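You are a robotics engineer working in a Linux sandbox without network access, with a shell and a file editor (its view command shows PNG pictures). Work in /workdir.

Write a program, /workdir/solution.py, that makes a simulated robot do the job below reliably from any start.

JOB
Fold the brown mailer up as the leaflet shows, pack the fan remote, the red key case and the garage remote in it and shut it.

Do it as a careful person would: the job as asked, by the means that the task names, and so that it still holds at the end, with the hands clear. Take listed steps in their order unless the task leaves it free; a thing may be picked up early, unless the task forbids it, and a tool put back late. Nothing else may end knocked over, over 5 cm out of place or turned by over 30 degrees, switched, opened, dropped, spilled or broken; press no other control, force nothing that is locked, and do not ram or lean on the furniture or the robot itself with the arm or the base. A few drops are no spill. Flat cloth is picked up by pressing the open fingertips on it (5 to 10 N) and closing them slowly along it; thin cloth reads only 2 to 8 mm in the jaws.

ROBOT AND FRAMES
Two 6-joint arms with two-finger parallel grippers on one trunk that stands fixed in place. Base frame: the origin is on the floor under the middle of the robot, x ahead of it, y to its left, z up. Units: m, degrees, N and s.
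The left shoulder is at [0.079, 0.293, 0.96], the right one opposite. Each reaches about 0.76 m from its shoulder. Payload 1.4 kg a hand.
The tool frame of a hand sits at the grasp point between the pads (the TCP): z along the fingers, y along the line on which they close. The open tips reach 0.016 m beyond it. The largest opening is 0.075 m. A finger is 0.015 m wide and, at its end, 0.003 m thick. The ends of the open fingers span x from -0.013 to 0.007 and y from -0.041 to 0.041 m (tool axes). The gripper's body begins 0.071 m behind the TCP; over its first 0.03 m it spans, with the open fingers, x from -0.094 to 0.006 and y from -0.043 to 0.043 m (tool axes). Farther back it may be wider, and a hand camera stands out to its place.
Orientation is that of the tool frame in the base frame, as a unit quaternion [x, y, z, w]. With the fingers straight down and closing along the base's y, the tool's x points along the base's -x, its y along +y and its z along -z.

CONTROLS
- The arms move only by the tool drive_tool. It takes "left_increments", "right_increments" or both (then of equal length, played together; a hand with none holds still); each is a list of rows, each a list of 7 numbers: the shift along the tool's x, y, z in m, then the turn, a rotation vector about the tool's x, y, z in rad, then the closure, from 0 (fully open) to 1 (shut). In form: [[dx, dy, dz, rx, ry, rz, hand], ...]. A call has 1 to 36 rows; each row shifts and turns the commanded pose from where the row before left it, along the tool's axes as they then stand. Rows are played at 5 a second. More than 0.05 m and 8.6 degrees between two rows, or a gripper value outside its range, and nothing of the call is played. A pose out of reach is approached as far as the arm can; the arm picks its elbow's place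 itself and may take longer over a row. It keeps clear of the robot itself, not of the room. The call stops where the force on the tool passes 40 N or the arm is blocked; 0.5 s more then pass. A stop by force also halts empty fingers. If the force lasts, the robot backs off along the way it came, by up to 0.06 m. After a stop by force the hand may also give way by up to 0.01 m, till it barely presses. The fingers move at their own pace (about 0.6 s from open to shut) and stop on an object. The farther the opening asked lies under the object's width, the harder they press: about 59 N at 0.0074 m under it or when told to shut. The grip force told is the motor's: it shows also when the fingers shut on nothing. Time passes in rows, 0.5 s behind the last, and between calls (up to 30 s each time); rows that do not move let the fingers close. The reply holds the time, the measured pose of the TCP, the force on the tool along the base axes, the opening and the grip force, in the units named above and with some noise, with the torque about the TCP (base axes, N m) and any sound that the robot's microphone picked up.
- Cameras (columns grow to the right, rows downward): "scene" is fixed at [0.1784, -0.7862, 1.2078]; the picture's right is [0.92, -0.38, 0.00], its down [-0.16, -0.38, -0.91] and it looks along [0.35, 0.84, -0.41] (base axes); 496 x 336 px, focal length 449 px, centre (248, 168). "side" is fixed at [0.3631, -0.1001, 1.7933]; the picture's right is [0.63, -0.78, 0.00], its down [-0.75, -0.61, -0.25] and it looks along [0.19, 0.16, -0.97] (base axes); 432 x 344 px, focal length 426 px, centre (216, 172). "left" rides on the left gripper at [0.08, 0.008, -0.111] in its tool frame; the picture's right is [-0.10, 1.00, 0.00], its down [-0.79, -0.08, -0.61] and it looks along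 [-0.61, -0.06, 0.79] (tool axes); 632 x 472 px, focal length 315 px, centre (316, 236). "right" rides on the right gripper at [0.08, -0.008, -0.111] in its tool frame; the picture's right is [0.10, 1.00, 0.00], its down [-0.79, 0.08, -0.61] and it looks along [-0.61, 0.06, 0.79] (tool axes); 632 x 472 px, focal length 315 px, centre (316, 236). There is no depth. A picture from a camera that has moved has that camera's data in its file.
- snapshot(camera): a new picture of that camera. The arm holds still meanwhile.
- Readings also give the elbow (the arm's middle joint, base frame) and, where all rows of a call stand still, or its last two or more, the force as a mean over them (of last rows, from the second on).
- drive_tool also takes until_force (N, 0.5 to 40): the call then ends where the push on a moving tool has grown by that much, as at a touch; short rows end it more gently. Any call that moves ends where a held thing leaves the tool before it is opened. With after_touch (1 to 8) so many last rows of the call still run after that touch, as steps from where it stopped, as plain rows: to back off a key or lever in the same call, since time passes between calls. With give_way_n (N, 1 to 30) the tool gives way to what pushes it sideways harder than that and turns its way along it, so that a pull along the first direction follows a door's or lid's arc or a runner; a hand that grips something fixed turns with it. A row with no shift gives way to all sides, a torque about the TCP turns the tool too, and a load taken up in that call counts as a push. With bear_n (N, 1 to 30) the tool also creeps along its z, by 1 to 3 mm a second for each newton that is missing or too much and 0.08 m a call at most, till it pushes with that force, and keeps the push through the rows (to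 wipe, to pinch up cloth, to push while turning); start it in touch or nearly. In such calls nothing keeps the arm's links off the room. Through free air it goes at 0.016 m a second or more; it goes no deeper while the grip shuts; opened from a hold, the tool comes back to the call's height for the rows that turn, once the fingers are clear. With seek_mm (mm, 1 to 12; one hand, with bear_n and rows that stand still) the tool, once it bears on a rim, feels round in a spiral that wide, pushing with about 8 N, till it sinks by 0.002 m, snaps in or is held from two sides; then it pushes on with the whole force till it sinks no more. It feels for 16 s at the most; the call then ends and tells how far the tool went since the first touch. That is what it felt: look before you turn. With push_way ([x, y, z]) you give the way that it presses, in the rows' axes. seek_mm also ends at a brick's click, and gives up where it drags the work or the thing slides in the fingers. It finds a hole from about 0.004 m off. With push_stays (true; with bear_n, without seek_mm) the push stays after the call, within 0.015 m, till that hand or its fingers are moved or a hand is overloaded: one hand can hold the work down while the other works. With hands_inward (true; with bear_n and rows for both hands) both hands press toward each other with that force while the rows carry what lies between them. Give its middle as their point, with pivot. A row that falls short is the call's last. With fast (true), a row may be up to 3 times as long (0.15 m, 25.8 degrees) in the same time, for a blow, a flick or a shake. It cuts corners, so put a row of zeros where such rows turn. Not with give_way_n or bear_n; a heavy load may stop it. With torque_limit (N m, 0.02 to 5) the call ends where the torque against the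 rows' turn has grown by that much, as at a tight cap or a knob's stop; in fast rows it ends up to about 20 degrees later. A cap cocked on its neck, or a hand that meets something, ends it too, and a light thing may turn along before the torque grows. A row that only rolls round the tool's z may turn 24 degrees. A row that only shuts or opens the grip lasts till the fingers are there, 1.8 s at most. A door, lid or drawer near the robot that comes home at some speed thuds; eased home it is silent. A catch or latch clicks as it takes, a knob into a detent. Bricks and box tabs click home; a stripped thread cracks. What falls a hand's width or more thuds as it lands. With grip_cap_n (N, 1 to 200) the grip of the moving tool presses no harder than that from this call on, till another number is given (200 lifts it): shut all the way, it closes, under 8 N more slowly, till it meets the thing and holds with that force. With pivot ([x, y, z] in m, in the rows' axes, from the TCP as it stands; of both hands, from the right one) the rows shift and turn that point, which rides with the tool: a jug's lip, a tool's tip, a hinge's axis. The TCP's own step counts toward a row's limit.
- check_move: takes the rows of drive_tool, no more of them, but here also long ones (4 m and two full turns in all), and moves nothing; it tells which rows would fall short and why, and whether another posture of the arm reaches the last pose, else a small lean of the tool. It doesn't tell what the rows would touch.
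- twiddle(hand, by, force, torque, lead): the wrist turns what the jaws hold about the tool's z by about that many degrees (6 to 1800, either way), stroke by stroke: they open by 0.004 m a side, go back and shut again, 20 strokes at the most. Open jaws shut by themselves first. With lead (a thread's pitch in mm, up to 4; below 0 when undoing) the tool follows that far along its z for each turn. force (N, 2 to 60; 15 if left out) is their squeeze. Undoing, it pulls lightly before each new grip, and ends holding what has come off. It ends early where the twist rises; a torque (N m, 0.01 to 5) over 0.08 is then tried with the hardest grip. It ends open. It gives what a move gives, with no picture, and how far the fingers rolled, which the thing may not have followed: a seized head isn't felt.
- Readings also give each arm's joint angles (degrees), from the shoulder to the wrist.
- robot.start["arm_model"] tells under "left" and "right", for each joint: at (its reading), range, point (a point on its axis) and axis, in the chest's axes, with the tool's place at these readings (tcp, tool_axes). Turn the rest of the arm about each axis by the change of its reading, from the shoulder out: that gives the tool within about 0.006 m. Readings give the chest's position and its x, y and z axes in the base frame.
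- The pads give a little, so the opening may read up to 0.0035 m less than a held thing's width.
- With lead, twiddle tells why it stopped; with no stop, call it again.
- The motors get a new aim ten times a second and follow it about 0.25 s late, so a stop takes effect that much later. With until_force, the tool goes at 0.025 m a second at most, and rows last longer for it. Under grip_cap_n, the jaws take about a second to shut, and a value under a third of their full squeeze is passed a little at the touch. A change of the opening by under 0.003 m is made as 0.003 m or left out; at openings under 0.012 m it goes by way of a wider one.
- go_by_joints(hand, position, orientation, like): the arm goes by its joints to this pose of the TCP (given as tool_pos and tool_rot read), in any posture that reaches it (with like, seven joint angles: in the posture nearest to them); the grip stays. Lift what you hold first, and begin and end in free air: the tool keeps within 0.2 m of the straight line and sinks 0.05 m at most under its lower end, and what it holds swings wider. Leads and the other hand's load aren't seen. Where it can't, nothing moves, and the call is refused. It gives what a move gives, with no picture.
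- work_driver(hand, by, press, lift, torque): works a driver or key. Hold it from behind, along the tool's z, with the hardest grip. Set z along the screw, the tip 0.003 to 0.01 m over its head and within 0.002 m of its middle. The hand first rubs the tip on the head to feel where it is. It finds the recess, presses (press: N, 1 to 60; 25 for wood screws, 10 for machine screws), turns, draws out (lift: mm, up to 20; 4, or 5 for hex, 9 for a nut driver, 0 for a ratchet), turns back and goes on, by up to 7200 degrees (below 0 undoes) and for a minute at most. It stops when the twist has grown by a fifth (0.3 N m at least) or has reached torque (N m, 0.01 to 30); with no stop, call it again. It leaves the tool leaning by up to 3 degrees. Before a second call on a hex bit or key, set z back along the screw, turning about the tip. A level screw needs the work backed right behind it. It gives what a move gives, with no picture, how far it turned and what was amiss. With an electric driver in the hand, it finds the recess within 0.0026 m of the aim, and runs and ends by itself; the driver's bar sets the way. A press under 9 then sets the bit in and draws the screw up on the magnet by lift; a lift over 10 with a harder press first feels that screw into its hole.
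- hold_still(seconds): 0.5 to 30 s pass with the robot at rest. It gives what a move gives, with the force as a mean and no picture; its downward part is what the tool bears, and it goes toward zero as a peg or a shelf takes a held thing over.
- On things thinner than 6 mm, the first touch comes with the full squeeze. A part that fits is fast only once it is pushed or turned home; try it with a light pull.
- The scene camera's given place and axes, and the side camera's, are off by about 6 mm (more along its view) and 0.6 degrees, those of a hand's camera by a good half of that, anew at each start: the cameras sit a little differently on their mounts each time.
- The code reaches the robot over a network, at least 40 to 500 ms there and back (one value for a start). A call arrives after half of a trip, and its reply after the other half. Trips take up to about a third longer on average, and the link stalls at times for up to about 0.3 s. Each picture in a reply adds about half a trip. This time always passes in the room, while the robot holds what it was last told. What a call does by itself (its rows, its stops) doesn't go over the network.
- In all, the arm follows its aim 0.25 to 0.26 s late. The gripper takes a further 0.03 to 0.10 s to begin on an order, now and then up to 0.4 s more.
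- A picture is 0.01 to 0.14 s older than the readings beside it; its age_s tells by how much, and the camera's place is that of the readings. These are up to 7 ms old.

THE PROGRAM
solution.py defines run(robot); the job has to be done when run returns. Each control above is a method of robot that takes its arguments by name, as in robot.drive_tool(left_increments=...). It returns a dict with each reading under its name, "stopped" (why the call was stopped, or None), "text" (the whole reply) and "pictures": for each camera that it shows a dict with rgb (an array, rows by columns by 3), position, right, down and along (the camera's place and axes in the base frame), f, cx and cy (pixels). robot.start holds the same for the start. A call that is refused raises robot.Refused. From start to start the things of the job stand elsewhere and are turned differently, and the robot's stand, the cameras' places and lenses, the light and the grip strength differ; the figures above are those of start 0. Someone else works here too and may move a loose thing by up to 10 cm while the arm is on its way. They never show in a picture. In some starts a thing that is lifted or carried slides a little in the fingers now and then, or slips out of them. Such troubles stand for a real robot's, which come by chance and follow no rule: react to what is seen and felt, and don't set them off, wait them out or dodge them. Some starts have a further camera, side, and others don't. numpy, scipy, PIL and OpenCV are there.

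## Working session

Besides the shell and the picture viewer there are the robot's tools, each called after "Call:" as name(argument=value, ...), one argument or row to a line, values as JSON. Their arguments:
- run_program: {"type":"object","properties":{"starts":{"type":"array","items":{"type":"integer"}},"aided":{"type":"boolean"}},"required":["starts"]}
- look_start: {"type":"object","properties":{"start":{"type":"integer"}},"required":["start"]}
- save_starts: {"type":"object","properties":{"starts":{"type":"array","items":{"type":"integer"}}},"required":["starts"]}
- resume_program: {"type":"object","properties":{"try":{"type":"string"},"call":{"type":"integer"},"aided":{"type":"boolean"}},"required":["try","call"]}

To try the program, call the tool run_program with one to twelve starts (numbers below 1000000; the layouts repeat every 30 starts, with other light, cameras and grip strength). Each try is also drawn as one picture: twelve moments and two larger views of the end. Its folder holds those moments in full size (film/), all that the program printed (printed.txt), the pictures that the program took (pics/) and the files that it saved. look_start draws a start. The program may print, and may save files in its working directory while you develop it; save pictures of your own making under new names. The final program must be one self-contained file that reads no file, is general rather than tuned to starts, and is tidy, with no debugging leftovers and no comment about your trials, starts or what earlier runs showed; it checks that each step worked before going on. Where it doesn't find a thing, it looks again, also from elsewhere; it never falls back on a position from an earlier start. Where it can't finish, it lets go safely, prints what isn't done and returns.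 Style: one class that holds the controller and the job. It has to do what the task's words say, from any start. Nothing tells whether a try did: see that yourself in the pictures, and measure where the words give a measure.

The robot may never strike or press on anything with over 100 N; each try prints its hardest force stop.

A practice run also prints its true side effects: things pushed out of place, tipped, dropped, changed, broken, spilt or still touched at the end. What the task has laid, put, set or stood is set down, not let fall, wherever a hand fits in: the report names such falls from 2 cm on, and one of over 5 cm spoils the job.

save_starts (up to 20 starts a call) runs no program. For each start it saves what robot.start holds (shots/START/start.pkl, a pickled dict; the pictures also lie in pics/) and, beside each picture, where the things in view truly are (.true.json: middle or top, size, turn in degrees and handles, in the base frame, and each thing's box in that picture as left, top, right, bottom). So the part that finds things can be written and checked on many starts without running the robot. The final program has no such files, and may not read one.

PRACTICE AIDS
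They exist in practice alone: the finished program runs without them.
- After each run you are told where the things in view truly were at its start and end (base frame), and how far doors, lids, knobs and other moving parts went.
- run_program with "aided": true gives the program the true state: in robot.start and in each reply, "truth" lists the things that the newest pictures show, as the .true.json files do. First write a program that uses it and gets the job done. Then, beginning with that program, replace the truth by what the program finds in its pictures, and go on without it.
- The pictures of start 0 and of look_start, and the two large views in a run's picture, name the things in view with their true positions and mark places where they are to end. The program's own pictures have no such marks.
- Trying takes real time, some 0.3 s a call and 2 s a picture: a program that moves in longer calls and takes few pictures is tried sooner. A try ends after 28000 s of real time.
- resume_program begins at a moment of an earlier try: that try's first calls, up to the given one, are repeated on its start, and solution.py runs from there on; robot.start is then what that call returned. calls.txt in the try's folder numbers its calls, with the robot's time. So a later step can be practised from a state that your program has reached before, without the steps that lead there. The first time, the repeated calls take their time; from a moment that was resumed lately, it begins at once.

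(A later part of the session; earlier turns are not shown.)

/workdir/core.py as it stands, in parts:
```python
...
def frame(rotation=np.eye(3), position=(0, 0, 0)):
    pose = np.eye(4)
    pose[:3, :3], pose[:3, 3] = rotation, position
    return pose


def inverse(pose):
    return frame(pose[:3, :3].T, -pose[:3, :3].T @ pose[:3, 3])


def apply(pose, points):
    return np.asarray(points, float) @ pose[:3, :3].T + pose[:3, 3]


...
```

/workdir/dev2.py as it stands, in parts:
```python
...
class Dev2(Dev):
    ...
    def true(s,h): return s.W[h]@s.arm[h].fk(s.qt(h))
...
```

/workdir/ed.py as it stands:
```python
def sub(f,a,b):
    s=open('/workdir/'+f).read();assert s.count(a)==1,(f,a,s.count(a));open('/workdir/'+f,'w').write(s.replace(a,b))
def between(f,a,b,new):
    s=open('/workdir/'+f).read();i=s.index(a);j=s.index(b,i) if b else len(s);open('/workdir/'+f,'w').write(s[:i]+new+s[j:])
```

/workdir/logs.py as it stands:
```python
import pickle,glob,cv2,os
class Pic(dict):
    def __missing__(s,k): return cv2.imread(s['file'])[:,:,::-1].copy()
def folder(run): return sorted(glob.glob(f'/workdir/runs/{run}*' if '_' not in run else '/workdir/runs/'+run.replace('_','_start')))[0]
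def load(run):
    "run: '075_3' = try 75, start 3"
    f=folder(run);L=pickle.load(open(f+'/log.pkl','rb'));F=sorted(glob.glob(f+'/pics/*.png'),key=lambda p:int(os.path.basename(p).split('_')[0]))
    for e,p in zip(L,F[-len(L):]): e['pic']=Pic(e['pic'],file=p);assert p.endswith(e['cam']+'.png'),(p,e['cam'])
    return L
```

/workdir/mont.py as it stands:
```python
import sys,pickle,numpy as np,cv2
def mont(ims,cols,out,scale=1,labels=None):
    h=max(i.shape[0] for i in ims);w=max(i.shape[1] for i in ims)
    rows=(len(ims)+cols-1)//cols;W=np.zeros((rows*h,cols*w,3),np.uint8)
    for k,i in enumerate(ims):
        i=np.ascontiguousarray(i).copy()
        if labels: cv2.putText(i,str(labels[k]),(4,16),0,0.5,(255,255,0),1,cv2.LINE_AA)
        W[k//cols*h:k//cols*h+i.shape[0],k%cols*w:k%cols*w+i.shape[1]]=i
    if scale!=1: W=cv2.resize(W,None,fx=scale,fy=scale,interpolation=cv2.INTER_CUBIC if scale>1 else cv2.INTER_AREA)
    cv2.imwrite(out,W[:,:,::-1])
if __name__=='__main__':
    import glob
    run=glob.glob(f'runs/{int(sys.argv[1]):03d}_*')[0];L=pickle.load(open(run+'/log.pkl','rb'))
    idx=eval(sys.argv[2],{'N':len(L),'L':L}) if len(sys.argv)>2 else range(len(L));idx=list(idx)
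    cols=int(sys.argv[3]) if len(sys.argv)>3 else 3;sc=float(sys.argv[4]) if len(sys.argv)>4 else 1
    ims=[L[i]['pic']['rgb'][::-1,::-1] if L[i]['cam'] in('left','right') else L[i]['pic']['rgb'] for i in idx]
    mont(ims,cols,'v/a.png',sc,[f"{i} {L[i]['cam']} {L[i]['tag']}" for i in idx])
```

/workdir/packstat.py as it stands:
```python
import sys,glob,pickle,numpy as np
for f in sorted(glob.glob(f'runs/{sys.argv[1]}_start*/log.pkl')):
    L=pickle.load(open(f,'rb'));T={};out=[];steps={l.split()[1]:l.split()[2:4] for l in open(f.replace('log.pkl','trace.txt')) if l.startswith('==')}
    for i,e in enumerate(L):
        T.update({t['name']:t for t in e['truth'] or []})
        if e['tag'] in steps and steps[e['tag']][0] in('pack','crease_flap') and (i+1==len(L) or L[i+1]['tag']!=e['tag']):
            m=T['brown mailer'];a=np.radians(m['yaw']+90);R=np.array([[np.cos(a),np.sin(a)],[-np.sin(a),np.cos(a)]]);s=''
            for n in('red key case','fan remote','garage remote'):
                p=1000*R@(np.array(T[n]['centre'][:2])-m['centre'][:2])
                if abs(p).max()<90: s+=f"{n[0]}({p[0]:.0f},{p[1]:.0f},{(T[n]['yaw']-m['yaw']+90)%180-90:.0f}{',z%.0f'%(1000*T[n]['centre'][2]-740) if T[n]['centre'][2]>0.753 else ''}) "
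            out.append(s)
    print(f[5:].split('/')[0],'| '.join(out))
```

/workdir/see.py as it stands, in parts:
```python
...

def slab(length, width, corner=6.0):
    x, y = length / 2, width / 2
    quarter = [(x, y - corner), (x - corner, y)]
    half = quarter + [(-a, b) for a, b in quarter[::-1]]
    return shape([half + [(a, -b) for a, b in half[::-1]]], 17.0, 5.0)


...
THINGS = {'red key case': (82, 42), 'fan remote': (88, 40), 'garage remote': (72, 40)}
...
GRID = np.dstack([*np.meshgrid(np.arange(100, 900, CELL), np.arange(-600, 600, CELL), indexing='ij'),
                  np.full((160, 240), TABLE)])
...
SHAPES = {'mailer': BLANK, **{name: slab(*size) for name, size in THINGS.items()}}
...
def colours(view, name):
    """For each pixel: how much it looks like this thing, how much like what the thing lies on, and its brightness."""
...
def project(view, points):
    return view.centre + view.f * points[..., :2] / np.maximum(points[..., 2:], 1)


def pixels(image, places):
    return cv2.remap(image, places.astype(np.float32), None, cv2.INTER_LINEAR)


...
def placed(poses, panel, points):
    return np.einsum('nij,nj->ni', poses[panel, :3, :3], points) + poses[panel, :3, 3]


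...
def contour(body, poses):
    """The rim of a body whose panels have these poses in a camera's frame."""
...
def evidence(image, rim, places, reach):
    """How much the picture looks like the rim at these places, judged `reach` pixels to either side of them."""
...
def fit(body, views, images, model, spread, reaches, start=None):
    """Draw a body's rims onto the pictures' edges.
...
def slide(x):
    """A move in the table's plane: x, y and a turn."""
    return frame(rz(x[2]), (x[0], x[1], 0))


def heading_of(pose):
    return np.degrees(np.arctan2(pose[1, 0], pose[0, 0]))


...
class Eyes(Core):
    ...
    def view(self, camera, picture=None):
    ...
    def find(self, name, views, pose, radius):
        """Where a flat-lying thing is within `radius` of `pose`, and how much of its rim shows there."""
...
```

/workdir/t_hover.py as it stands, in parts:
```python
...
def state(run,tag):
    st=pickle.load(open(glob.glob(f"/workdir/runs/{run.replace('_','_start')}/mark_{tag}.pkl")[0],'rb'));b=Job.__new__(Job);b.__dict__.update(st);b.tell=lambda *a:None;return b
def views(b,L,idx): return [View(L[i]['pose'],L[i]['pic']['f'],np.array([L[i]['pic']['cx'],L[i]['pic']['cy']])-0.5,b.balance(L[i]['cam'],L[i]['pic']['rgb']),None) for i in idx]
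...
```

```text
truly, parts that move: brown mailer front wall turns from 90 (shut) to 0 (open) degrees: 0 at the start, 0 to 103.1 on the way, 89.2 at the end; brown mailer left back ear turns from 90 (shut) to 0 (open) degrees: 0 at the start, 0 to 157.7 on the way, 89.8 at the end; brown mailer left wall top turns from 90 (shut) to 0 (open) degrees: 0 at the start, -1 to 94.2 on the way, 89.5 at the end; brown mailer left outer wall turns from 90 (shut) to 0 (open) degrees: -0 at the start, -0.1 to 97.4 on the way, 89.6 at the end; brown mailer left inner wall turns from 90 (shut) to 0 (open) degrees: 0 at the start, 0 to 136.9 on the way, 89.8 at the end; brown mailer right front ear turns from 90 (shut) to 0 (open) degrees: -0 at the start, -0 to 153.1 on the way, 89.5 at the end; brown mailer left lid wing turns from 90 (shut) to 0 (open) degrees: 0 at the start, -2.7 to 150.7 on the way, 89.1 at the end; brown mailer left front ear turns from 90 (shut) to 0 (open) degrees: -0 at the start, -0 to 172 on the way, 89.5 at the end
ok drag:3 lift_back:2 lift_front:2 packred:2 crease_flap:2 | last [('shut_lid',)]

start 29: the program ran to its end; ended at 1554 s after 966 calls; force stops 0; side effects: none; picture: runs/101_start29/film.png
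truly, at the start (base frame, m): brown mailer middle [0.484, 0.112, 0.741], turned -131.0 degrees; fan remote middle [0.677, 0.207, 0.748], turned 141.0 degrees; brown mailer inside top [0.487, 0.109, 0.743], turned -131.0 degrees; red key case middle [0.399, -0.327, 0.748], turned -169.0 degrees; garage remote middle [0.449, 0.332, 0.748], turned -107.0 degrees; brown mailer right inner wall middle [0.356, -0.034, 0.741], turned to 0.0 degrees (shut 90.0, open 0.0); brown mailer right wall top middle [0.378, -0.008, 0.741], turned to 0.0 degrees (shut 90.0, open 0.0); brown mailer right front ear middle [0.34, 0.084, 0.741], turned to -0.0 degrees (shut 90.0, open 0.0); brown mailer right outer wall middle [0.401, 0.018, 0.741], turned to -0.0 degrees (shut 90.0, open 0.0); brown mailer front wall middle [0.416, 0.172, 0.741], turned to 0.0 degrees (shut 90.0, open 0.0); brown mailer right back ear middle [0.474, -0.034, 0.741], turned to 0.0 degrees (shut 90.0, open 0.0); brown mailer left front ear middle [0.494, 0.258, 0.741], turned to -0.0 degrees (shut 90.0, open 0.0); brown mailer right lid wing middle [0.549, -0.086, 0.741], turned to 0.0 degrees (shut 90.0, open 0.0); brown mailer left outer wall middle [0.566, 0.206, 0.741], turned to -0.0 degrees (shut 90.0, open 0.0); brown mailer back wall middle [0.552, 0.052, 0.741], turned to -0.0 degrees (shut 90.0, open 0.0); brown mailer left wall top middle [0.589, 0.232, 0.741], turned to 0.0 degrees (shut 90.0, open 0.0)
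truly, at the end (base frame, m): brown mailer middle [0.416, -0.02, 0.741], turned -90.0 degrees; brown mailer right wall top middle [0.415, -0.111, 0.805], turned to 90.3 degrees (shut 90.0, open 0.0); brown mailer right outer wall middle [0.415, -0.114, 0.773], turned to 89.6 degrees (shut 90.0, open 0.0); brown mailer right lid wing middle [0.416, -0.103, 0.779], turned to 89.3 degrees (shut 90.0, open 0.0); brown mailer right inner wall middle [0.415, -0.107, 0.773], turned to 89.0 degrees (shut 90.0, open 0.0); brown mailer left wall top middle [0.416, 0.07, 0.804], turned to 90.8 degrees (shut 90.0, open 0.0); brown mailer left front ear middle [0.383, 0.07, 0.772], turned to 89.5 degrees (shut 90.0, open 0.0); brown mailer left outer wall middle [0.416, 0.073, 0.773], turned to 89.6 degrees (shut 90.0, open 0.0); brown mailer left inner wall middle [0.416, 0.066, 0.773], turned to 88.6 degrees (shut 90.0, open 0.0); brown mailer left lid wing middle [0.417, 0.061, 0.779], turned to 91.1 degrees (shut 90.0, open 0.0); brown mailer lid middle [0.416, -0.02, 0.802], turned to 91.1 degrees (shut 90.0, open 0.0); brown mailer front wall middle [0.356, -0.02, 0.773], turned to 89.2 degrees (shut 90.0, open 0.0); brown mailer tuck flap middle [0.359, -0.02, 0.772], turned to 88.5 degrees (shut 90.0, open 0.0); brown mailer back wall middle [0.474, -0.021, 0.773], turned to 91.2 degrees (shut 90.0, open 0.0); pod dome middle [0.51, -0.48, 0.756], turned -90.0 degrees; pod dome middle [0.582, -0.48, 0.756], turned -90.0 degrees
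truly, parts that move: brown mailer right inner wall turns from 90 (shut) to 0 (open) degrees: 0 at the start, 0 to 137.8 on the way, 89 at the end; brown mailer right wall top turns from 90 (shut) to 0 (open) degrees: 0 at the start, -1.7 to 94.4 on the way, 90.3 at the end; brown mailer right front ear turns from 90 (shut) to 0 (open) degrees: -0 at the start, -0 to 161.2 on the way, 89.5 at the end; brown mailer right outer wall turns from 90 (shut) to 0 (open) degrees: -0 at the start, -0.1 to 97.1 on the way, 89.6 at the end; brown mailer front wall turns from 90 (shut) to 0 (open) degrees: 0 at the start, 0 to 102.2 on the way, 89.2 at the end; brown mailer right back ear turns from 90 (shut) to 0 (open) degrees: 0 at the start, 0 to 153.3 on the way, 89.5 at the end; brown mailer left front ear turns from 90 (shut) to 0 (open) degrees: -0 at the start, -0 to 168.6 on the way, 89.5 at the end; brown mailer right lid wing turns from 90 (shut) to 0 (open) degrees: 0 at the start, 0 to 152.2 on the way, 89.3 at the end
ok drag:4 lift_back:2 lift_front:2 packred:2 packfan:5 | last [('shut_lid',)]
```

```bash
cd /workdir; echo ---14; grep -v '^  [0-9]* \. \|?\[' runs/101_start14/trace.txt | cut -c1-170 | grep -v '^  [0-9]* \[' | head -70; echo ---27; grep -n 'garage\|pack' runs/101_start27/trace.txt | cut -c1-170
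```

```text
---14
  35 misfit {1: np.float64(0.6150148817710416), -1: np.float64(0.44375598821510964)}
  40 seek red key case [ 614.4 -467.4] 151
  40 seek fan remote [622.1 149.3] 158
  40 seek garage remote [465.7 157.1] 124
  40 edge 290.0 far 805.0 best 394
  40 box | err [0. 0.] 0.0
  40 red key case | err [ 0.7 -1.2] -0.0
  40 fan remote | err [1.7 0.5] 0.8
  40 garage remote | err [-1.6  1.1] 1.7
== 01 put_aside fan remote call 40 t 45.0 real 68
  40 aside fan remote left [622.1 149.3] -99 -> [490. 250.] -37
  42 hover fan remote 6 8.9 1.0 | err [ 1.  -8.4] 1.8
put_aside: the fan remote is not where it was
  54 locate fan remote [621.4 149.5] 71 | err [1.  0.6] 0.9
== 02 put_aside fan remote call 54 t 67.5 real 88
  54 aside fan remote left [621.4 149.5] -99 -> [490. 250.] -37
  56 hover fan remote 6 10.4 1.6 | err [ 1.4 -9.7] 2.4
put_aside: the fan remote is not where it was
  68 locate fan remote [621.5 149.1] 76 | err [1.1 0.3] -0.0
== 03 put_aside fan remote call 68 t 85.1 real 105
  68 aside fan remote left [621.5 149.1] -100 -> [490. 250.] -37
  70 hover fan remote 11 11.1 1.9 | err [  0.5 -10.8] 1.9
put_aside: the fan remote is not where it was
  82 locate fan remote [623.3 148.8] 80 | err [2.9 0. ] -0.8
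== 04 put_aside fan remote call 82 t 102.5 real 122
  82 aside fan remote left [623.3 148.8] -101 -> [490. 250.] -37
  84 hover fan remote 17 8.4 1.7 | err [-0.  -7.9] 0.8
  109 locate fan remote [477.  255.6] 63 | err [-0.9  1.5] 0.8
== 05 put_aside fan remote call 109 t 140.3 real 157
  109 aside fan remote left [477.  255.6] -32 -> [490. 250.] -37
  111 hover fan remote 29 5.0 -0.4 | err [-5.1  4.3] 0.4
  135 locate fan remote [490.3 248.8] 73 | err [-0.6  2.6] -0.1
== 06 put_aside garage remote call 135 t 173.7 real 187
  135 aside garage remote left [465.7 157.1] 40 -> [560. 170.] 15
  137 hover garage remote 29 2.6 -2.5 | err [-1.4 -1.5] -0.8
  160 locate garage remote [560.9 175.1] 49 | err [2.7 3.6] 0.6
== 07 drag call 160 t 209.1 real 220
== 08 drag call 173 t 233.1 real 252
== 09 lift_back call 186 t 251.9 real 276
== 10 lift_back call 223 t 311.5 real 342
  STOP 234 stopped in row 4 (right hand): the force on the tool passed its limit at 40 N (the readings are from after the stop); the commande
lift_back: stopped in row 4 (right hand): the force on the tool passed its limit at 40 N (the readings are from after the stop); the commanded pose is now the measured on
== 11 lift_back call 245 t 342.0 real 369
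== 12 raise_back call 283 t 404.4 real 437
== 13 lift_front call 304 t 453.2 real 486
== 14 lift_front call 330 t 498.8 real 528
== 15 raise_front call 356 t 545.4 real 571
== 16 put_aside fan remote call 378 t 588.0 real 620
  378 aside fan remote left [490.3 248.8] -37 -> [510. 250.] -6
  380 hover fan remote 29 4.5 0.3 | err [-4.   5.6] 0.2
  402 locate fan remote [509.3 251.2] 69 | err [0.5 2. ] 0.6
== end call 402 t 620.5 real 654
---27
4:  40 seek garage remote [309.4 412.4] 90
9:  40 garage remote | err [-1.   3.8] 1.2
99:== 23 pack red key case call 623 t 1083.5 real 1366
103:== 24 pack fan remote call 653 t 1127.2 real 1404
107:== 25 pack garage remote call 680 t 1170.0 real 1441
108:  680 aside garage remote left [309.4 412.4] 35 -> [450. 450.] 21
109:  682 hover garage remote 33 3.0 -3.2 | err [-3.8  2.8] -2.0
112:  703 inbox garage remote 6952 ############..............########### | err [2.8 1.7] -1.3
113:  711 seek garage remote [447.1 453.3] 1
114:  716 seek garage remote [448.  447.1] 27
115:  721 seek garage remote [447.6 449. ] 64
119:RuntimeError: the garage remote was not found
```

```bash
cd /workdir && for s in 29 26 19 23 25 28 24 21; do echo --- $s; grep 'hover\|locate\|seek\|aside\|^pack\|inbox\|== .* pack' runs/101_start$s/trace.txt | sed 's/ call .*//; s/ remote//; s/ key case//' | cut -c1-110 | tail -n +4 | tr '\n' ';' | sed 's/  */ /g; s/;==/\n/g'; echo; done; python packstat.py 101
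```

```text
--- 29
 45 seek garage [450.2 333.8] 88; 50 seek garage [450.9 334.3] 158
 01 put_aside red; 50 aside red right [ 398.6 -329.2] 101 -> [ 480. -320.] 27; 52 hover red 31 2.3 -0.0 | err [ 4.7 -0.7] 1.0; 75 locate red [ 474.1 -320.6] 72 | err [ 3.3 -1.8] 0.1
 02 put_aside fan; 75 aside fan left [679.5 204.5] 51 -> [470. 400.] -16; 77 hover fan 40 3.3 -0.2 | err [2.9 2.3] -0.1;put_aside: the fingers missed the fan; 99 locate fan [742.3 268.4] 34 | err [-3.7 3.1] 2.0
 24 pack red; 618 hover red 25 1.7 0.0 | err [ 1.9 -2.9] 0.1;pack: a thing slipped out of the fingers; 637 inbox red 8 ..................................... | err [10. 1.] 3.1; 641 locate red [ 465.4 -323. ] 56 | err [ 2.6 -0.3] -2.0
 25 pack red; 643 hover red 32 5.6 1.2 | err [-1.8 -3.8] -0.9; 667 inbox red 3944 #############........................ | err [-1.1 0.2] 0.3
 26 pack fan; 668 aside fan left [742.3 268.4] 52 -> [480. 260.] -5; 670 hover fan 14 10.2 -2.7 | err [5.7 7.1] -0.7;pack: the fan is not where it was; 681 inbox fan 3980 #############........................ | err [5.7 7.1] -0.7; 685 locate fan [743.1 267.5] 43 | err [-2.9 2.1] 0.8
 27 pack fan; 685 aside fan left [743.1 267.5] 51 -> [480. 260.] -5; 687 hover fan 19 16.3 -0.3 | err [10.9 10.9] 0.5;pack: a thing slipped out of the fingers; 709 inbox fan 3912 #############........................ | err [54.9 11.4] 18.5; 713 locate fan [698.7 265.9] 54 | err [-3.2 1.1] 1.1
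 28 pack fan; 713 aside fan left [698.7 265.9] 34 -> [480. 260.] -5; 715 hover fan 38 9.4 -1.1 | err [5.7 4.3] -0.0; 737 inbox fan 3945 #############........................ | err [5.1 0.8] 0.2; 741 locate fan [472.9 259.8] 63 | err [-2. 0.6] -0.0
 29 pack fan; 743 hover fan 35 1.9 0.3 | err [-2.9 2.4] 0.3;pack: a thing slipped out of the fingers; 761 inbox fan 3905 #############........................ | err [4.1 0.3] 0.3; 765 locate fan [465.9 262.1] 62 | err [-2.1 0.8] -0.5
 30 pack fan; 767 hover fan 37 2.1 0.2 | err [-2.4 2.8] -0.3; 792 inbox fan 7547 #############............############ | err [ 2.4 -1.8] 1.2
 31 pack garage; 795 hover garage 36 0.3 -1.3 | err [-1.8 3.2] -2.5; 822 inbox garage 11397 ##################################### | err [ 4.6 -1.8] 1.2;
--- 26
== 19 pack red; 505 aside red right [ 690.5 -274.7] -63 -> [ 480. -290.] 1; 507 hover red 35 4.7 1.2 | err [ 2.6 -5.4] 0.3; 531 inbox red 59 ..................................... | err [4.5 0.2] -5.2; 535 locate red [ 472. -291.8] 101 | err [-3.6 -1.5] -0.3
 20 pack red; 537 hover red 37 1.0 -0.6 | err [-3.7 -2.5] -0.9;pack: the fingers missed the red; 558 inbox red 61 ..................................... | err [-69.5 68.8] -1.9; 562 locate red [ 537.3 -363.8] 52 | err [-4. -2.2] 0.3
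 21 pack red; 564 hover red 41 0.8 -1.0 | err [-3.5 -2.8] -0.7; 594 inbox red 4187 #############........................ | err [0.6 0.1] -1.1
 22 pack fan; 597 hover fan 36 4.5 0.2 | err [-1.1 2.4] -0.6; 627 inbox fan 7519 ##############............########### | err [ 1. -5.3] 0.9
 23 pack garage; 630 hover garage 38 1.2 -2.0 | err [2.6 0.5] -1.8; 659 inbox garage 11446 ##################################### | err [-2.4 -6.5] -0.5;
--- 19
== 01 put_aside garage; 40 aside garage left [366.2 182.7] -86 -> [460. 310.] 1; 42 hover garage 30 2.2 -1.5 | err [0.8 5.1] 1.3; 64 locate garage [462.5 311.8] 42 | err [-1.4 1.6] -1.1
 24 pack red; 616 aside red right [ 357.1 -445.5] -72 -> [ 440. -480.] -25; 618 hover red 41 0.7 -0.1 | err [-2.2 -1.4] -0.5; 641 inbox red 0 ..................................... | err [ 0.9 -1.2] -0.4; 644 locate red [ 437.6 -480.9] 64 | err [-1.5 -2. ] -0.7
 25 pack red; 646 hover red 39 0.9 0.0 | err [-1.2 -2.9] -0.6; 672 inbox red 3749 ############......................... | err [4.4 3.1] -1.0
 26 pack fan; 675 hover fan 47 1.6 0.5 | err [2. 0.5] -0.4; 700 inbox fan 7096 ############..............########### | err [ 3.7 -2.9] 0.2
 27 pack garage; 703 hover garage 41 0.4 0.9 | err [-1.4 2. ] -0.2; 728 inbox garage 11330 ##################################### | err [ 1.5 -4. ] 1.3;
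--- 23
 50 seek fan [940.8 214.2] 22; 55 seek fan [940.7 214. ] 33; 60 seek fan [472.4 374.9] 87; 60 seek garage [277.3 280.1] 123
 20 pack red; 569 hover red 36 5.8 -1.1 | err [-2. 4.] 0.4; 597 inbox red 3820 #############........................ | err [6.7 3.3] -0.0
 21 pack fan; 600 hover fan 37 3.6 -0.3 | err [-2.4 1.3] -0.3; 627 inbox fan 6592 #############..............########## | err [ 2.5 -5.4] 1.5
 22 pack garage; 628 aside garage left [277.3 280.1] -38 -> [480. 290.] -1; 630 hover garage 41 2.4 -0.0 | err [-1.8 2.7] 0.2; 654 inbox garage 6512 #############..............########## | err [-1.1 -1. ] -0.2; 658 locate garage [481.1 292.5] 26 | err [0.1 1.5] -0.7
 23 pack garage; 660 hover garage 36 0.6 -1.4 | err [-0.1 2.1] -2.2; 687 inbox garage 10873 ##################################### | err [ 1.5 -5.4] 0.5;
--- 25
== 20 pack red; 546 hover red 34 1.8 -0.9 | err [-1.7 -0.5] 0.2; 572 inbox red 3924 #############........................ | err [0.7 2.8] -0.5
 21 pack fan; 573 aside fan left [595. 228.7] -103 -> [470. 190.] -15; 575 hover fan 38 2.0 -0.9 | err [ 0.2 -1.5] -0.1; 594 inbox fan 4050 #############........................ | err [3.6 0.2] -0.2; 599 locate fan [466.5 191. ] 78 | err [0. 1.2] -0.6
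 22 pack fan; 601 hover fan 37 2.8 0.8 | err [-2.6 0.2] 0.2; 628 inbox fan 6868 #############.............########### | err [-0.7 -3. ] 0.5
 23 pack garage; 631 hover garage 36 1.7 5.2 | err [-0.4 5.6] 0.4; 659 inbox garage 11007 ##################################### | err [-2. -1.8] 1.4;
--- 28
== 01 put_aside red; 40 aside red right [ 311.1 -247.4] 72 -> [ 480. -330.] 26; 42 hover red 28 1.0 -0.4 | err [-0.5 -0.5] -0.4; 67 locate red [ 477.6 -328.6] 44 | err [-1.9 -1.4] -0.2
 02 put_aside garage; 67 aside garage left [366.6 285.4] -45 -> [440. 400.] 15; 69 hover garage 36 2.0 -3.3 | err [0.5 2.2] -0.2; 91 locate garage [444.4 409.8] 33 | err [ 5.8 11.1] 2.1
 22 pack red; 568 hover red 35 0.5 -0.8 | err [-1.7 -1.8] -1.0;pack: the fingers missed the red; 586 inbox red 0 ..................................... | err [ 77.3 -22.7] 0.0; 590 locate red [ 397.9 -307.3] 49 | err [-2.6 -0.9] 0.4
 23 pack red; 592 hover red 35 0.9 -1.8 | err [-2.1 -1.7] -1.4; 622 inbox red 3830 ############......................... | err [-0.5 3.7] -1.3
 24 pack fan; 625 hover fan 34 5.4 3.7 | err [2.7 2.3] -0.1; 654 inbox fan 7199 #############.............########### | err [ 1.9 -2.9] 1.1
 25 pack garage; 657 hover garage 40 10.7 -4.4 | err [-1.3 3. ] -2.3; 687 inbox garage 11277 ##################################### | err [-0.3 -4.7] -0.9;
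--- 24
== 10 put_aside garage; 259 aside garage left [467.5 297.6] 17 -> [490. 300.] 0; 261 hover garage 38 0.7 -1.1 | err [-0.9 1.5] -1.0;put_aside: the fingers missed the garage; 280 locate garage [389.5 267. ] 64 | err [1.4 0.7] 0.5
 11 put_aside garage; 280 aside garage left [389.5 267. ] 17 -> [490. 300.] 0; 282 hover garage 39 2.6 -0.9 | err [-0.8 -0.7] -0.4; 302 locate garage [486.1 304.6] 70 | err [1.3 2.2] -1.4
 24 pack red; 620 hover red 40 0.8 -0.4 | err [-4.5 -2.2] -0.9; 647 inbox red 3817 ############......................... | err [1.6 2.6] -1.1
 25 pack fan; 650 hover fan 39 2.2 1.0 | err [ 1.7 -2.7] -0.6; 674 inbox fan 7321 #############.............########### | err [ 4.2 -3.5] -0.2
 26 pack garage; 677 hover garage 41 2.4 -1.2 | err [-1. 2.5] -2.5; 700 inbox garage 11491 ##################################### | err [ 2. -4.3] 0.8;
--- 21
 45 seek garage [301.2 404.2] 139
 01 put_aside red; 45 aside red right [ 330.2 -233.2] 57 -> [ 470. -360.] -8; 47 hover red 32 3.2 -0.6 | err [ 2.2 -5.5] -0.4;put_aside: a thing slipped out of the fingers; 71 locate red [ 384.5 -286.2] 35 | err [ 2. -1.1] 0.4
 02 put_aside red; 71 aside red right [ 384.5 -286.2] 30 -> [ 470. -360.] -8; 73 hover red 28 1.9 -0.7 | err [ 1.9 -3. ] -0.3; 95 locate red [ 466.3 -356.8] 61 | err [3. 0.5] -0.8
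 24 pack red; 599 hover red 37 3.1 0.5 | err [ 1.9 -2.4] -0.3; 629 inbox red 4059 #############........................ | err [4.1 1.8] 0.2
 25 pack fan; 632 hover fan 35 4.3 -0.0 | err [-3.2 -0.5] 0.6; 658 inbox fan 7712 #############............############ | err [ 3.7 -3.2] 1.2
 26 pack garage; 661 hover garage 36 2.5 -2.3 | err [-4.2 5.5] 0.2; 691 inbox garage 11754 ##################################### | err [-2.9 -4.4] 2.2;
101_start14 
101_start16 r(12,-49,0) | r(13,-49,1) f(7,53,-1) | r(13,-49,1) f(7,55,-3) g(10,8,-2) | r(13,-52,1) f(7,54,-3) g(10,5,-2) 
101_start19 | r(5,-49,1) | r(5,-49,1) f(4,50,0) | r(5,-49,1) f(4,53,-1) g(7,4,-1) | r(4,-50,0) f(5,52,-1) g(6,3,-2) 
101_start21 r(7,-49,0) | r(7,-49,0) f(7,50,-1) | r(7,-49,0) f(6,54,-4) g(14,4,-2) | r(8,-49,0) f(7,53,-4) g(14,4,-2) 
101_start23 r(-6,-51,0) | r(-6,-51,0) f(7,52,-1) | r(-6,-51,0) f(7,52,-1) | r(-6,-51,0) f(8,56,-2) g(8,5,0) | r(-6,-51,-1) f(8,55,-2) g(8,5,0) 
101_start24 r(6,-50,1) | r(6,-50,1) f(4,50,0) | r(6,-50,1) f(4,54,-1) g(6,4,-1) | r(7,-49,1) f(5,55,-1) g(6,5,-1) 
101_start25 r(9,-49,1) | r(9,-49,1) | r(9,-49,1) f(9,51,0) | r(10,-50,1) f(10,53,-1) g(11,3,-1) | r(9,-50,1) f(9,53,-1) g(10,3,-1) 
101_start26 | | r(8,-47,1) | r(8,-47,1) f(8,51,-1) | r(8,-47,1) f(10,58,-5) g(11,7,0) | r(8,-47,1) f(10,59,-5) g(11,7,0) 
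101_start27 r(4,-50,-1) | r(4,-50,-1) f(11,50,0) | r(4,-50,-1) f(11,50,0) 
101_start28 | r(9,-50,1) | r(9,-50,1) f(7,50,-1) | r(9,-50,1) f(7,54,-3) g(9,5,1) | r(9,-49,1) f(7,55,-3) g(9,6,1) | r(9,-49,1) f(7,55,-3) g(9,5,1) 
101_start29 | r(11,-48,0) | r(11,-48,0) | r(11,-48,0) | r(11,-48,0) | r(11,-48,0) | r(11,-48,0) f(7,48,-1) | r(11,-51,1) f(7,50,-2) g(5,1,-1) | r(11,-49,1) f(7,51,-1) g(5,2,0) 
101_start8 r(5,-50,0) | r(5,-50,0) f(9,51,-1) | r(5,-50,0) f(10,55,-3) g(12,5,0) | r(6,-50,1) f(11,55,-2) g(13,5,0) 
```

```bash
cd /workdir && cat t_hover.py zoom.py; python - <<'EOF'
from logs import load
L=load('101_14')
print([(i,e['cam'],e['call']) for i,e in enumerate(L) if 41<=e['call']<=42 or e['call'] in (56,70,84)])
L=load('101_27')
print([(i,e['cam'],e['call']) for i,e in enumerate(L) if e['call']>=703])
EOF
```

```text
import sys,pickle,glob
from rig import *
from logs import load
def state(run,tag):
    st=pickle.load(open(glob.glob(f"/workdir/runs/{run.replace('_','_start')}/mark_{tag}.pkl")[0],'rb'));b=Job.__new__(Job);b.__dict__.update(st);b.tell=lambda *a:None;return b
def views(b,L,idx): return [View(L[i]['pose'],L[i]['pic']['f'],np.array([L[i]['pic']['cx'],L[i]['pic']['cy']])-0.5,b.balance(L[i]['cam'],L[i]['pic']['rgb']),None) for i in idx]
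if __name__=='__main__':
    b=state('097_22','21');L=load('097_22');V=views(b,L,[215,216,217]);n='garage remote'
    for sel in ([0],[1],[2],[0,2],[0,1,2]):
        p,f=b.find(n,[V[i] for i in sel],b.things[n],120);print(sel,p[:2,3],heading_of(p).round(1),round(f))
"zoom.py 075_3 '[idx]' cols half_mm '[dx,dy,dz]' ; half 0 = whole pictures"
import sys,cv2,numpy as np
from mont import mont
from logs import load
L=load(sys.argv[1]);idx=list(eval(sys.argv[2],{'N':len(L)}));cols=int(sys.argv[3]);half=float(sys.argv[4])/1000 if len(sys.argv)>4 else 0.15
off=np.array(eval(sys.argv[5]))/1000 if len(sys.argv)>5 else np.array([0,0,0.05]);ims=[]
for i in idx:
    p=L[i]['pic'];c=[t['centre'] for e in L[:i+1] for t in e['truth'] or [] if t['name']=='brown mailer']
    if half==0: im=cv2.resize(p['rgb'],(440,330),interpolation=cv2.INTER_AREA)
    else:
        X=np.array([*c[-1][:2],0.74])+off-np.array(p['position']);d=X@p['along'];u=np.array([X@p['right'],X@p['down']])/d*p['f']+[p['cx'],p['cy']];r=half/d*p['f']
        k=400/(2*r);im=cv2.warpAffine(p['rgb'],np.array([[k,0,200-k*u[0]],[0,k,165-k*u[1]]]),(400,330),flags=cv2.INTER_CUBIC)
    if L[i]['cam'] in('left','right'): im=im[::-1,::-1]
    ims.append((255*(im/255.)**0.7).astype(np.uint8))
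mont(ims,cols,'v/a.png',1,[f"{i} {L[i]['cam']}" for i in idx])
[(28, 'left', 42), (36, 'left', 56), (44, 'left', 70), (52, 'left', 84)]
[(278, 'right', 703), (279, 'scene', 705), (280, 'side', 706), (281, 'scene', 708), (282, 'right', 709), (283, 'left', 710), (284, 'side', 711), (285, 'scene', 713), (286, 'right', 714), (287, 'left', 715), (288, 'side', 716), (289, 'scene', 718), (290, 'right', 719), (291, 'left', 720), (292, 'side', 721)]
```

```bash
cd /workdir && python - <<'EOF'
from t_hover import *
from mont import mont
ims=[]
b=state('101_14','01');L=load('101_14');V=views(b,L,[28])
ims+=[cv2.resize(L[28]['pic']['rgb'],(420,314))[::-1,::-1],cv2.resize((255*colours(V[0],'fan remote').clip(0,1)*[1,1,0]).astype(np.uint8),(420,314))[::-1,::-1]]
b=state('101_27','25');L=load('101_27');V=views(b,L,[283,287,291]);n='garage remote'
for i,v in zip([283,287,291],V): print(i,b.find(n,[v],frame(rz(21),(448,448,740)),27)[1])
ims+=[cv2.resize(L[283]['pic']['rgb'],(420,314))[::-1,::-1],cv2.resize((255*colours(V[0],n).clip(0,1)*[1,1,0]).astype(np.uint8),(420,314))[::-1,::-1]]
V=views(b,L,[279,280]);print([b.find(n,[v],frame(rz(21),(448,448,740)),27)[1] for v in V])
ims+=[cv2.resize(L[279]['pic']['rgb'],(420,314)),cv2.resize(L[280]['pic']['rgb'],(420,314))]
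mont(ims,2,'v/a.png')
EOF
```

```text
283 0.0
287 0.0
291 21.623564
[np.float32(16.636328), np.float32(12.909814)]
```

View /workdir/v/a.png

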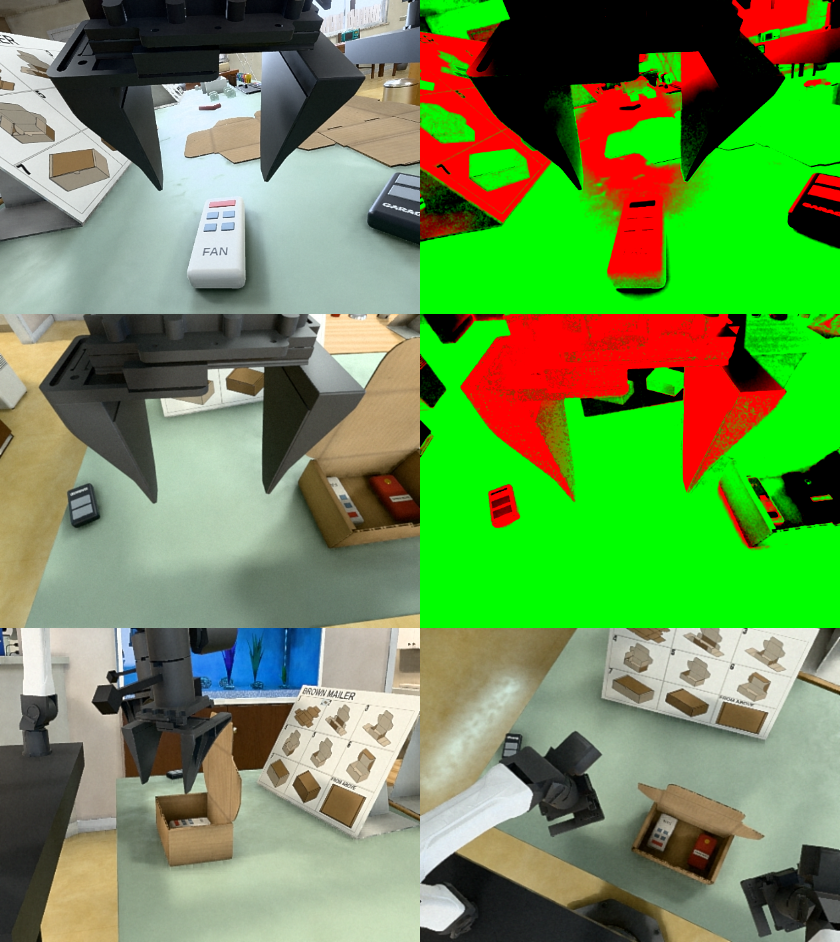

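```bash
cd /workdir && cat > t_map.py <<'EOF'
from t_hover import *
from mont import mont
import sys
ims=[];names=[]
for f in sorted(glob.glob(f'runs/{sys.argv[1]}_start*')):
    run=f[5:].replace('start','');b=state(run,'01')
    im=np.dstack([b.bare*160+b.open_table*90,b.bare*160+b.open_table*90,b.table*120]).astype(np.uint8)
    for y in (-400,-200,0,200,400): im[:,(y+600)//5]=(255,0,0)
    ims.append(np.ascontiguousarray(im[::-1,::-1]));names.append(run)
mont(ims,4,'v/a.png',1,names)
EOF
python t_map.py '10[01]'; python - <<'EOF'
from t_hover import *
b=state('101_27','25');L=load('101_27');V=views(b,L,[283,287,291]);n='garage remote'
for v in V:
    print(project(v,apply(inverse(v.pose),(448,448,748))), apply(inverse(v.pose),(448,448,748)))
    p,f=b.find(n,[v],frame(rz(21),(448,448,740)),27);print(p[:2,3],f)
    p,f=b.find(n,[v],frame(rz(21),(448,448,740)),120);print(p[:2,3],f)
EOF
```

```text
[504.  186.2] [207.5 -54.2 346.2]
[446.  452.9] 0.0
[446.  452.9] 0.0
[495.2 244.5] [225.5  11.3 394.7]
[452.1 442.8] 0.0
[452.1 442.8] 0.0
[427.1 102.8] [  98.1 -116.7  276.7]
[446.9 450.7] 21.623564
[446.9 450.7] 21.623564
```

View /workdir/v/a.png

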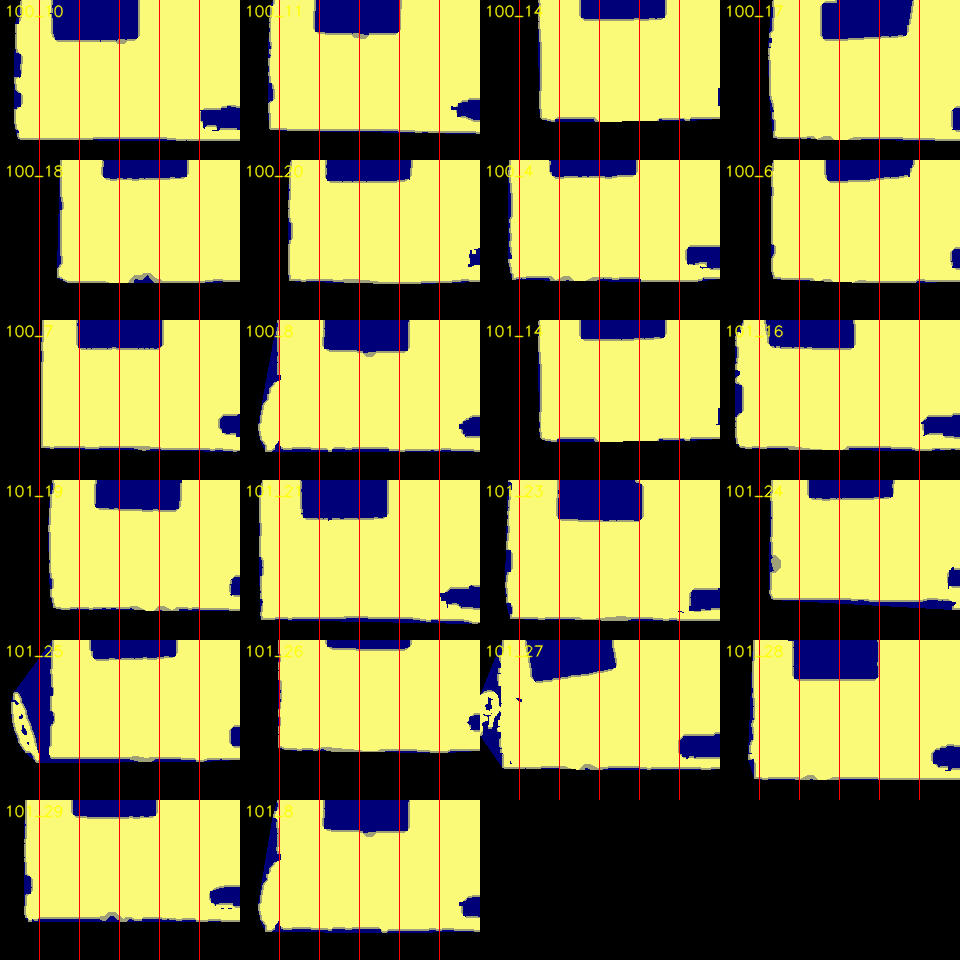

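```bash
cd /workdir && python - <<'EOF'
from t_hover import *
from mont import mont
b=state('101_27','25');L=load('101_27');idx=[283,287,291];V=views(b,L,idx);n='garage remote';ims=[]
for i,v in zip(idx,V):
    p,f=b.find(n,[v],frame(rz(21),(448,448,740)),27);local=inverse(v.pose)@p@np.eye(4)[None];rim=contour(SHAPES[n],local);P=project(v,placed(local,rim.panel,rim.points));c=P.mean(0)
    print(len(P),heading_of(p),f,evidence(colours(v,n),rim,P[None],np.full(len(P),1.3)).round(1))
    M=np.array([[3,0,150-3*c[0]],[0,3,150-3*c[1]]])
    for src in (L[i]['pic']['rgb'],(255*colours(v,n).clip(0,1)*[1,1,0]).astype(np.uint8)):
        im=cv2.warpAffine(src,M,(300,300))
        for q in P@M[:,:2].T+M[:,2]: cv2.circle(im,(int(q[0]),int(q[1])),2,(0,0,255),-1)
        ims.append(im)
mont(ims[::2]+ims[1::2],3,'v/a.png')
EOF
```

```text
44 25.54330044637002 0.0 [[-1.  -1.  -1.  -1.  -1.  -1.  -1.  -1.  -1.  -1.  -1.  -1.  -1.  -1.   0.5 -0.1 -0.2  0.6  0.7  0.8  0.7  0.2  1.   0.8  0.7  0.  -0.1  0.   0.2  0.4  0.4  0.7  0.6
   0.7  0.4  0.5 -0.9 -1.  -1.  -1.  -1.  -1.  -1.  -1. ]]
44 13.908396193813934 0.0 [[-0.5 -0.5  0.2  0.6  0.8  0.6  0.5  0.9  0.7 -0.3 -1.  -0.8 -0.9 -1.  -1.  -0.1  0.1  0.2  0.1  0.5  0.9  0.8  0.9 -0.  -0.7 -0.7 -0.7 -1.  -1.  -1.  -1.  -1.  -1.
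  -0.8 -0.5 -0.5 -0.5 -0.3 -0.5 -0.5 -0.5 -0.5 -0.5 -0.5]]
44 23.187070283712078 21.623564 [[-0.4 -0.9 -0.8 -0.2 -0.3 -0.3 -0.1 -0.1  0.  -0.1 -0.1 -0.1 -0.4 -0.4 -0.7 -0.5 -0.1  0.5  0.4 -0.1 -0.7 -1.  -1.   1.  -0.8 -0.5 -0.4  0.   0.3  0.2  0.6  0.6  0.7
   0.6  0.9  0.9  0.9  0.1 -1.  -0.9 -0.8 -0.5 -0.6 -0.7]]
```

View /workdir/v/a.png

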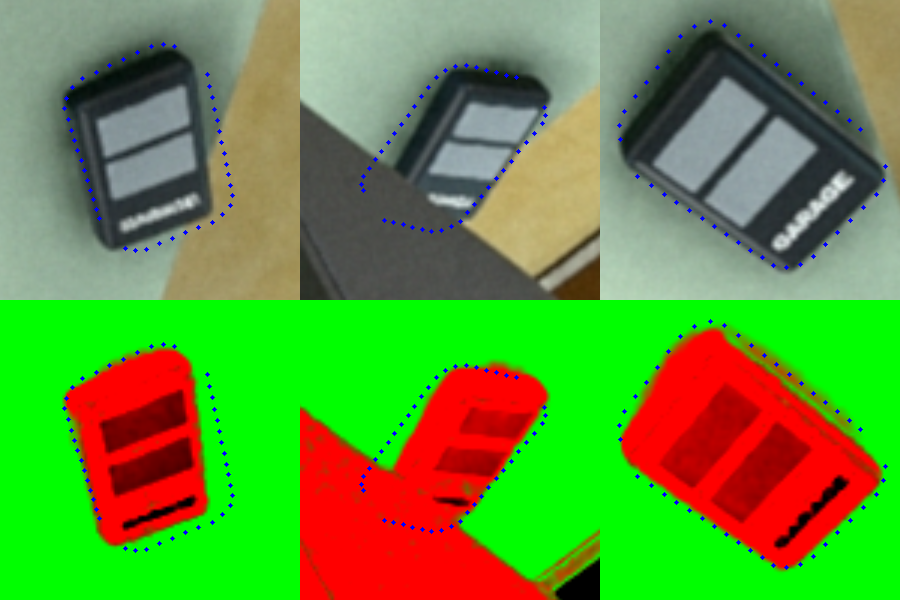

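```bash
cd /workdir && nproc && python - <<'EOF'
import json,glob
S={}
for f in glob.glob('shots/*/pics/*side*.true.json'):
    T=json.load(open(f));T=T if isinstance(T,list) else T.get('things',T)
    for t in T:
        if t['name'] in('fan remote','garage remote','red key case'): S.setdefault(t['name'],set()).add(tuple(t['size']))
print({k:sorted(v)[:3]+sorted(v)[-2:] for k,v in S.items()})
EOF
cat > t_size.py <<'EOF'
from t_hover import *
import see
from multiprocessing import Pool
SZ=[(0,0,17,6),(2,2,17,6),(2,2,14,6),(3,3,14,6),(4,4,14,6),(4,4,12,6),(5,5,14,5),(6,6,14,5)]
def one(run):
    b=state(run,'01');L=load(run);out=[]
    idx=[i for i,e in enumerate(L) if e['tag']==''][2:]
    for i,v in zip(idx,views(b,L,idx)):
        for n,(l,w) in THINGS.items():
            c=apply(inverse(v.pose),b.things[n][:3,3]);u=project(v,c)
            if c[2]<100 or (u<40).any() or (u>2*v.centre-40).any(): continue
            r=[]
            for dl,dw,h,k in SZ:
                see.SHAPES[n]=slab(l-dl,w-dw,k);s=see.SHAPES[n];P=s.points.copy();P[:,2]=h/2;see.SHAPES[n]=s._replace(thickness=float(h),points=P)
                x,_,f=fit(see.SHAPES[n],[v],[colours(v,n)],lambda x:[inverse(v.pose)@b.things[n]@slide(x)@np.eye(4)[None]],[20,20,10],(12,8,6));r.append(f)
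            if max(r)>15: out.append((n,L[i]['cam'] if L[i]['cam'] in('side','scene') else 'hand',r))
    return out
if __name__=='__main__':
    R=sum(Pool(4).map(one,[f[5:].replace('start','') for f in sorted(glob.glob('runs/101_start*'))]),[])
    for n in THINGS:
        for c in('hand','side','scene'):
            A=np.array([r for a,b,r in R if a==n and b==c])
            if len(A): print(n,c,len(A),A.mean(0),np.percentile(A,15,axis=0))
EOF
time python t_size.py
```

```text
2
{'fan remote': [(0.04, 0.088, 0.017), (0.04, 0.088, 0.017)], 'red key case': [(0.042, 0.082, 0.017), (0.042, 0.082, 0.017)], 'garage remote': [(0.04, 0.072, 0.017), (0.04, 0.072, 0.017)]}
red key case hand 93 [20.7 27.4 32.8 29.4 28.2 26.6 25.2 23.9] [ 7.9 15.9 24.5 22.8 19.5 18.4 16.8 15.3]
red key case side 14 [36.5 36.5 36.6 32.9 31.8 31.5 27.6 25.5] [26.5 27.9 28.7 26.3 26.  25.8 23.1 22.6]
red key case scene 18 [29.2 33.3 35.7 32.9 32.7 32.3 29.3 28.6] [16.  17.5 19.6 18.7 19.1 19.8 18.1 17.7]
fan remote hand 109 [17.2 21.6 27.5 27.6 26.3 25.4 24.8 22.5] [ 4.8 10.6 17.4 17.7 17.3 17.5 17.  16.3]
fan remote side 12 [37.2 36.3 36.5 36.6 34.9 34.8 33.4 31.5] [24.2 23.6 23.8 23.8 22.7 22.6 21.4 20.3]
fan remote scene 19 [19.4 20.2 25.3 26.2 25.8 28.  25.4 25.1] [ 7.2  6.7 13.5 14.5 15.  19.6 16.4 17.7]
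garage remote hand 99 [17.5 22.8 28.1 26.5 26.  24.6 23.3 22.3] [ 3.7 13.7 21.5 20.4 19.5 17.6 16.9 15.8]
garage remote side 17 [30.1 32.4 33.2 31.9 32.1 32.1 28.9 28.8] [20.3 22.6 23.7 23.1 23.1 23.2 20.7 20.7]
garage remote scene 17 [27.5 31.3 33.2 31.1 30.6 28.9 27.3 26.7] [24.5 28.1 29.2 26.1 24.9 21.8 21.5 20.5]
real	0m18.706s
user	0m33.129s
sys	0m2.415s
```

```bash
cd /workdir && python - <<'EOF'
from ed import *
sub('see.py',"""def slab(length, width, corner=6.0):
    x, y = length / 2, width / 2
""","""def slab(length, width, corner=6.0):
    \"\"\"The shape of a thing to be packed, a little under its size, since its edges are rounded.\"\"\"
    x, y = length / 2 - 1, width / 2 - 1
""")
sub('see.py',"half[::-1]]], 17.0, 5.0)","half[::-1]]], 14.0, 5.0)")
EOF
cat > t_map2.py <<'EOF'
from t_hover import *
from mont import mont
from multiprocessing import Pool
def one(run):
    b=state(run,'01');L=load(run);idx=[i for i,e in enumerate(L) if e['tag']==''][:28];V=[(L[i]['cam'],b.view(L[i]['cam'],L[i]['pic'])) for i in idx]
    T=[(c,pixels(colours(v,'mailer'),project(v,apply(inverse(v.pose),GRID)))) for c,v in V]
    B=[(c,(t[...,1]>0.6)&(t[...,2]>-0.5)) for c,t in T];votes=sum(x.astype(int) for c,x in B);nos=sum(x.astype(int) for c,x in B if c!='side')
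    im=np.dstack([(votes>=3)*200,(nos>=3)*200,(votes>=1)*200]).astype(np.uint8)
    return np.ascontiguousarray(im[::-1,::-1])
if __name__=='__main__':
    R=[f[5:].replace('start','') for f in sorted(glob.glob('runs/101_start*'))];mont(Pool(2).map(one,R),4,'v/a.png',1,R)
EOF
python t_map2.py
```

```text
(no output)
```

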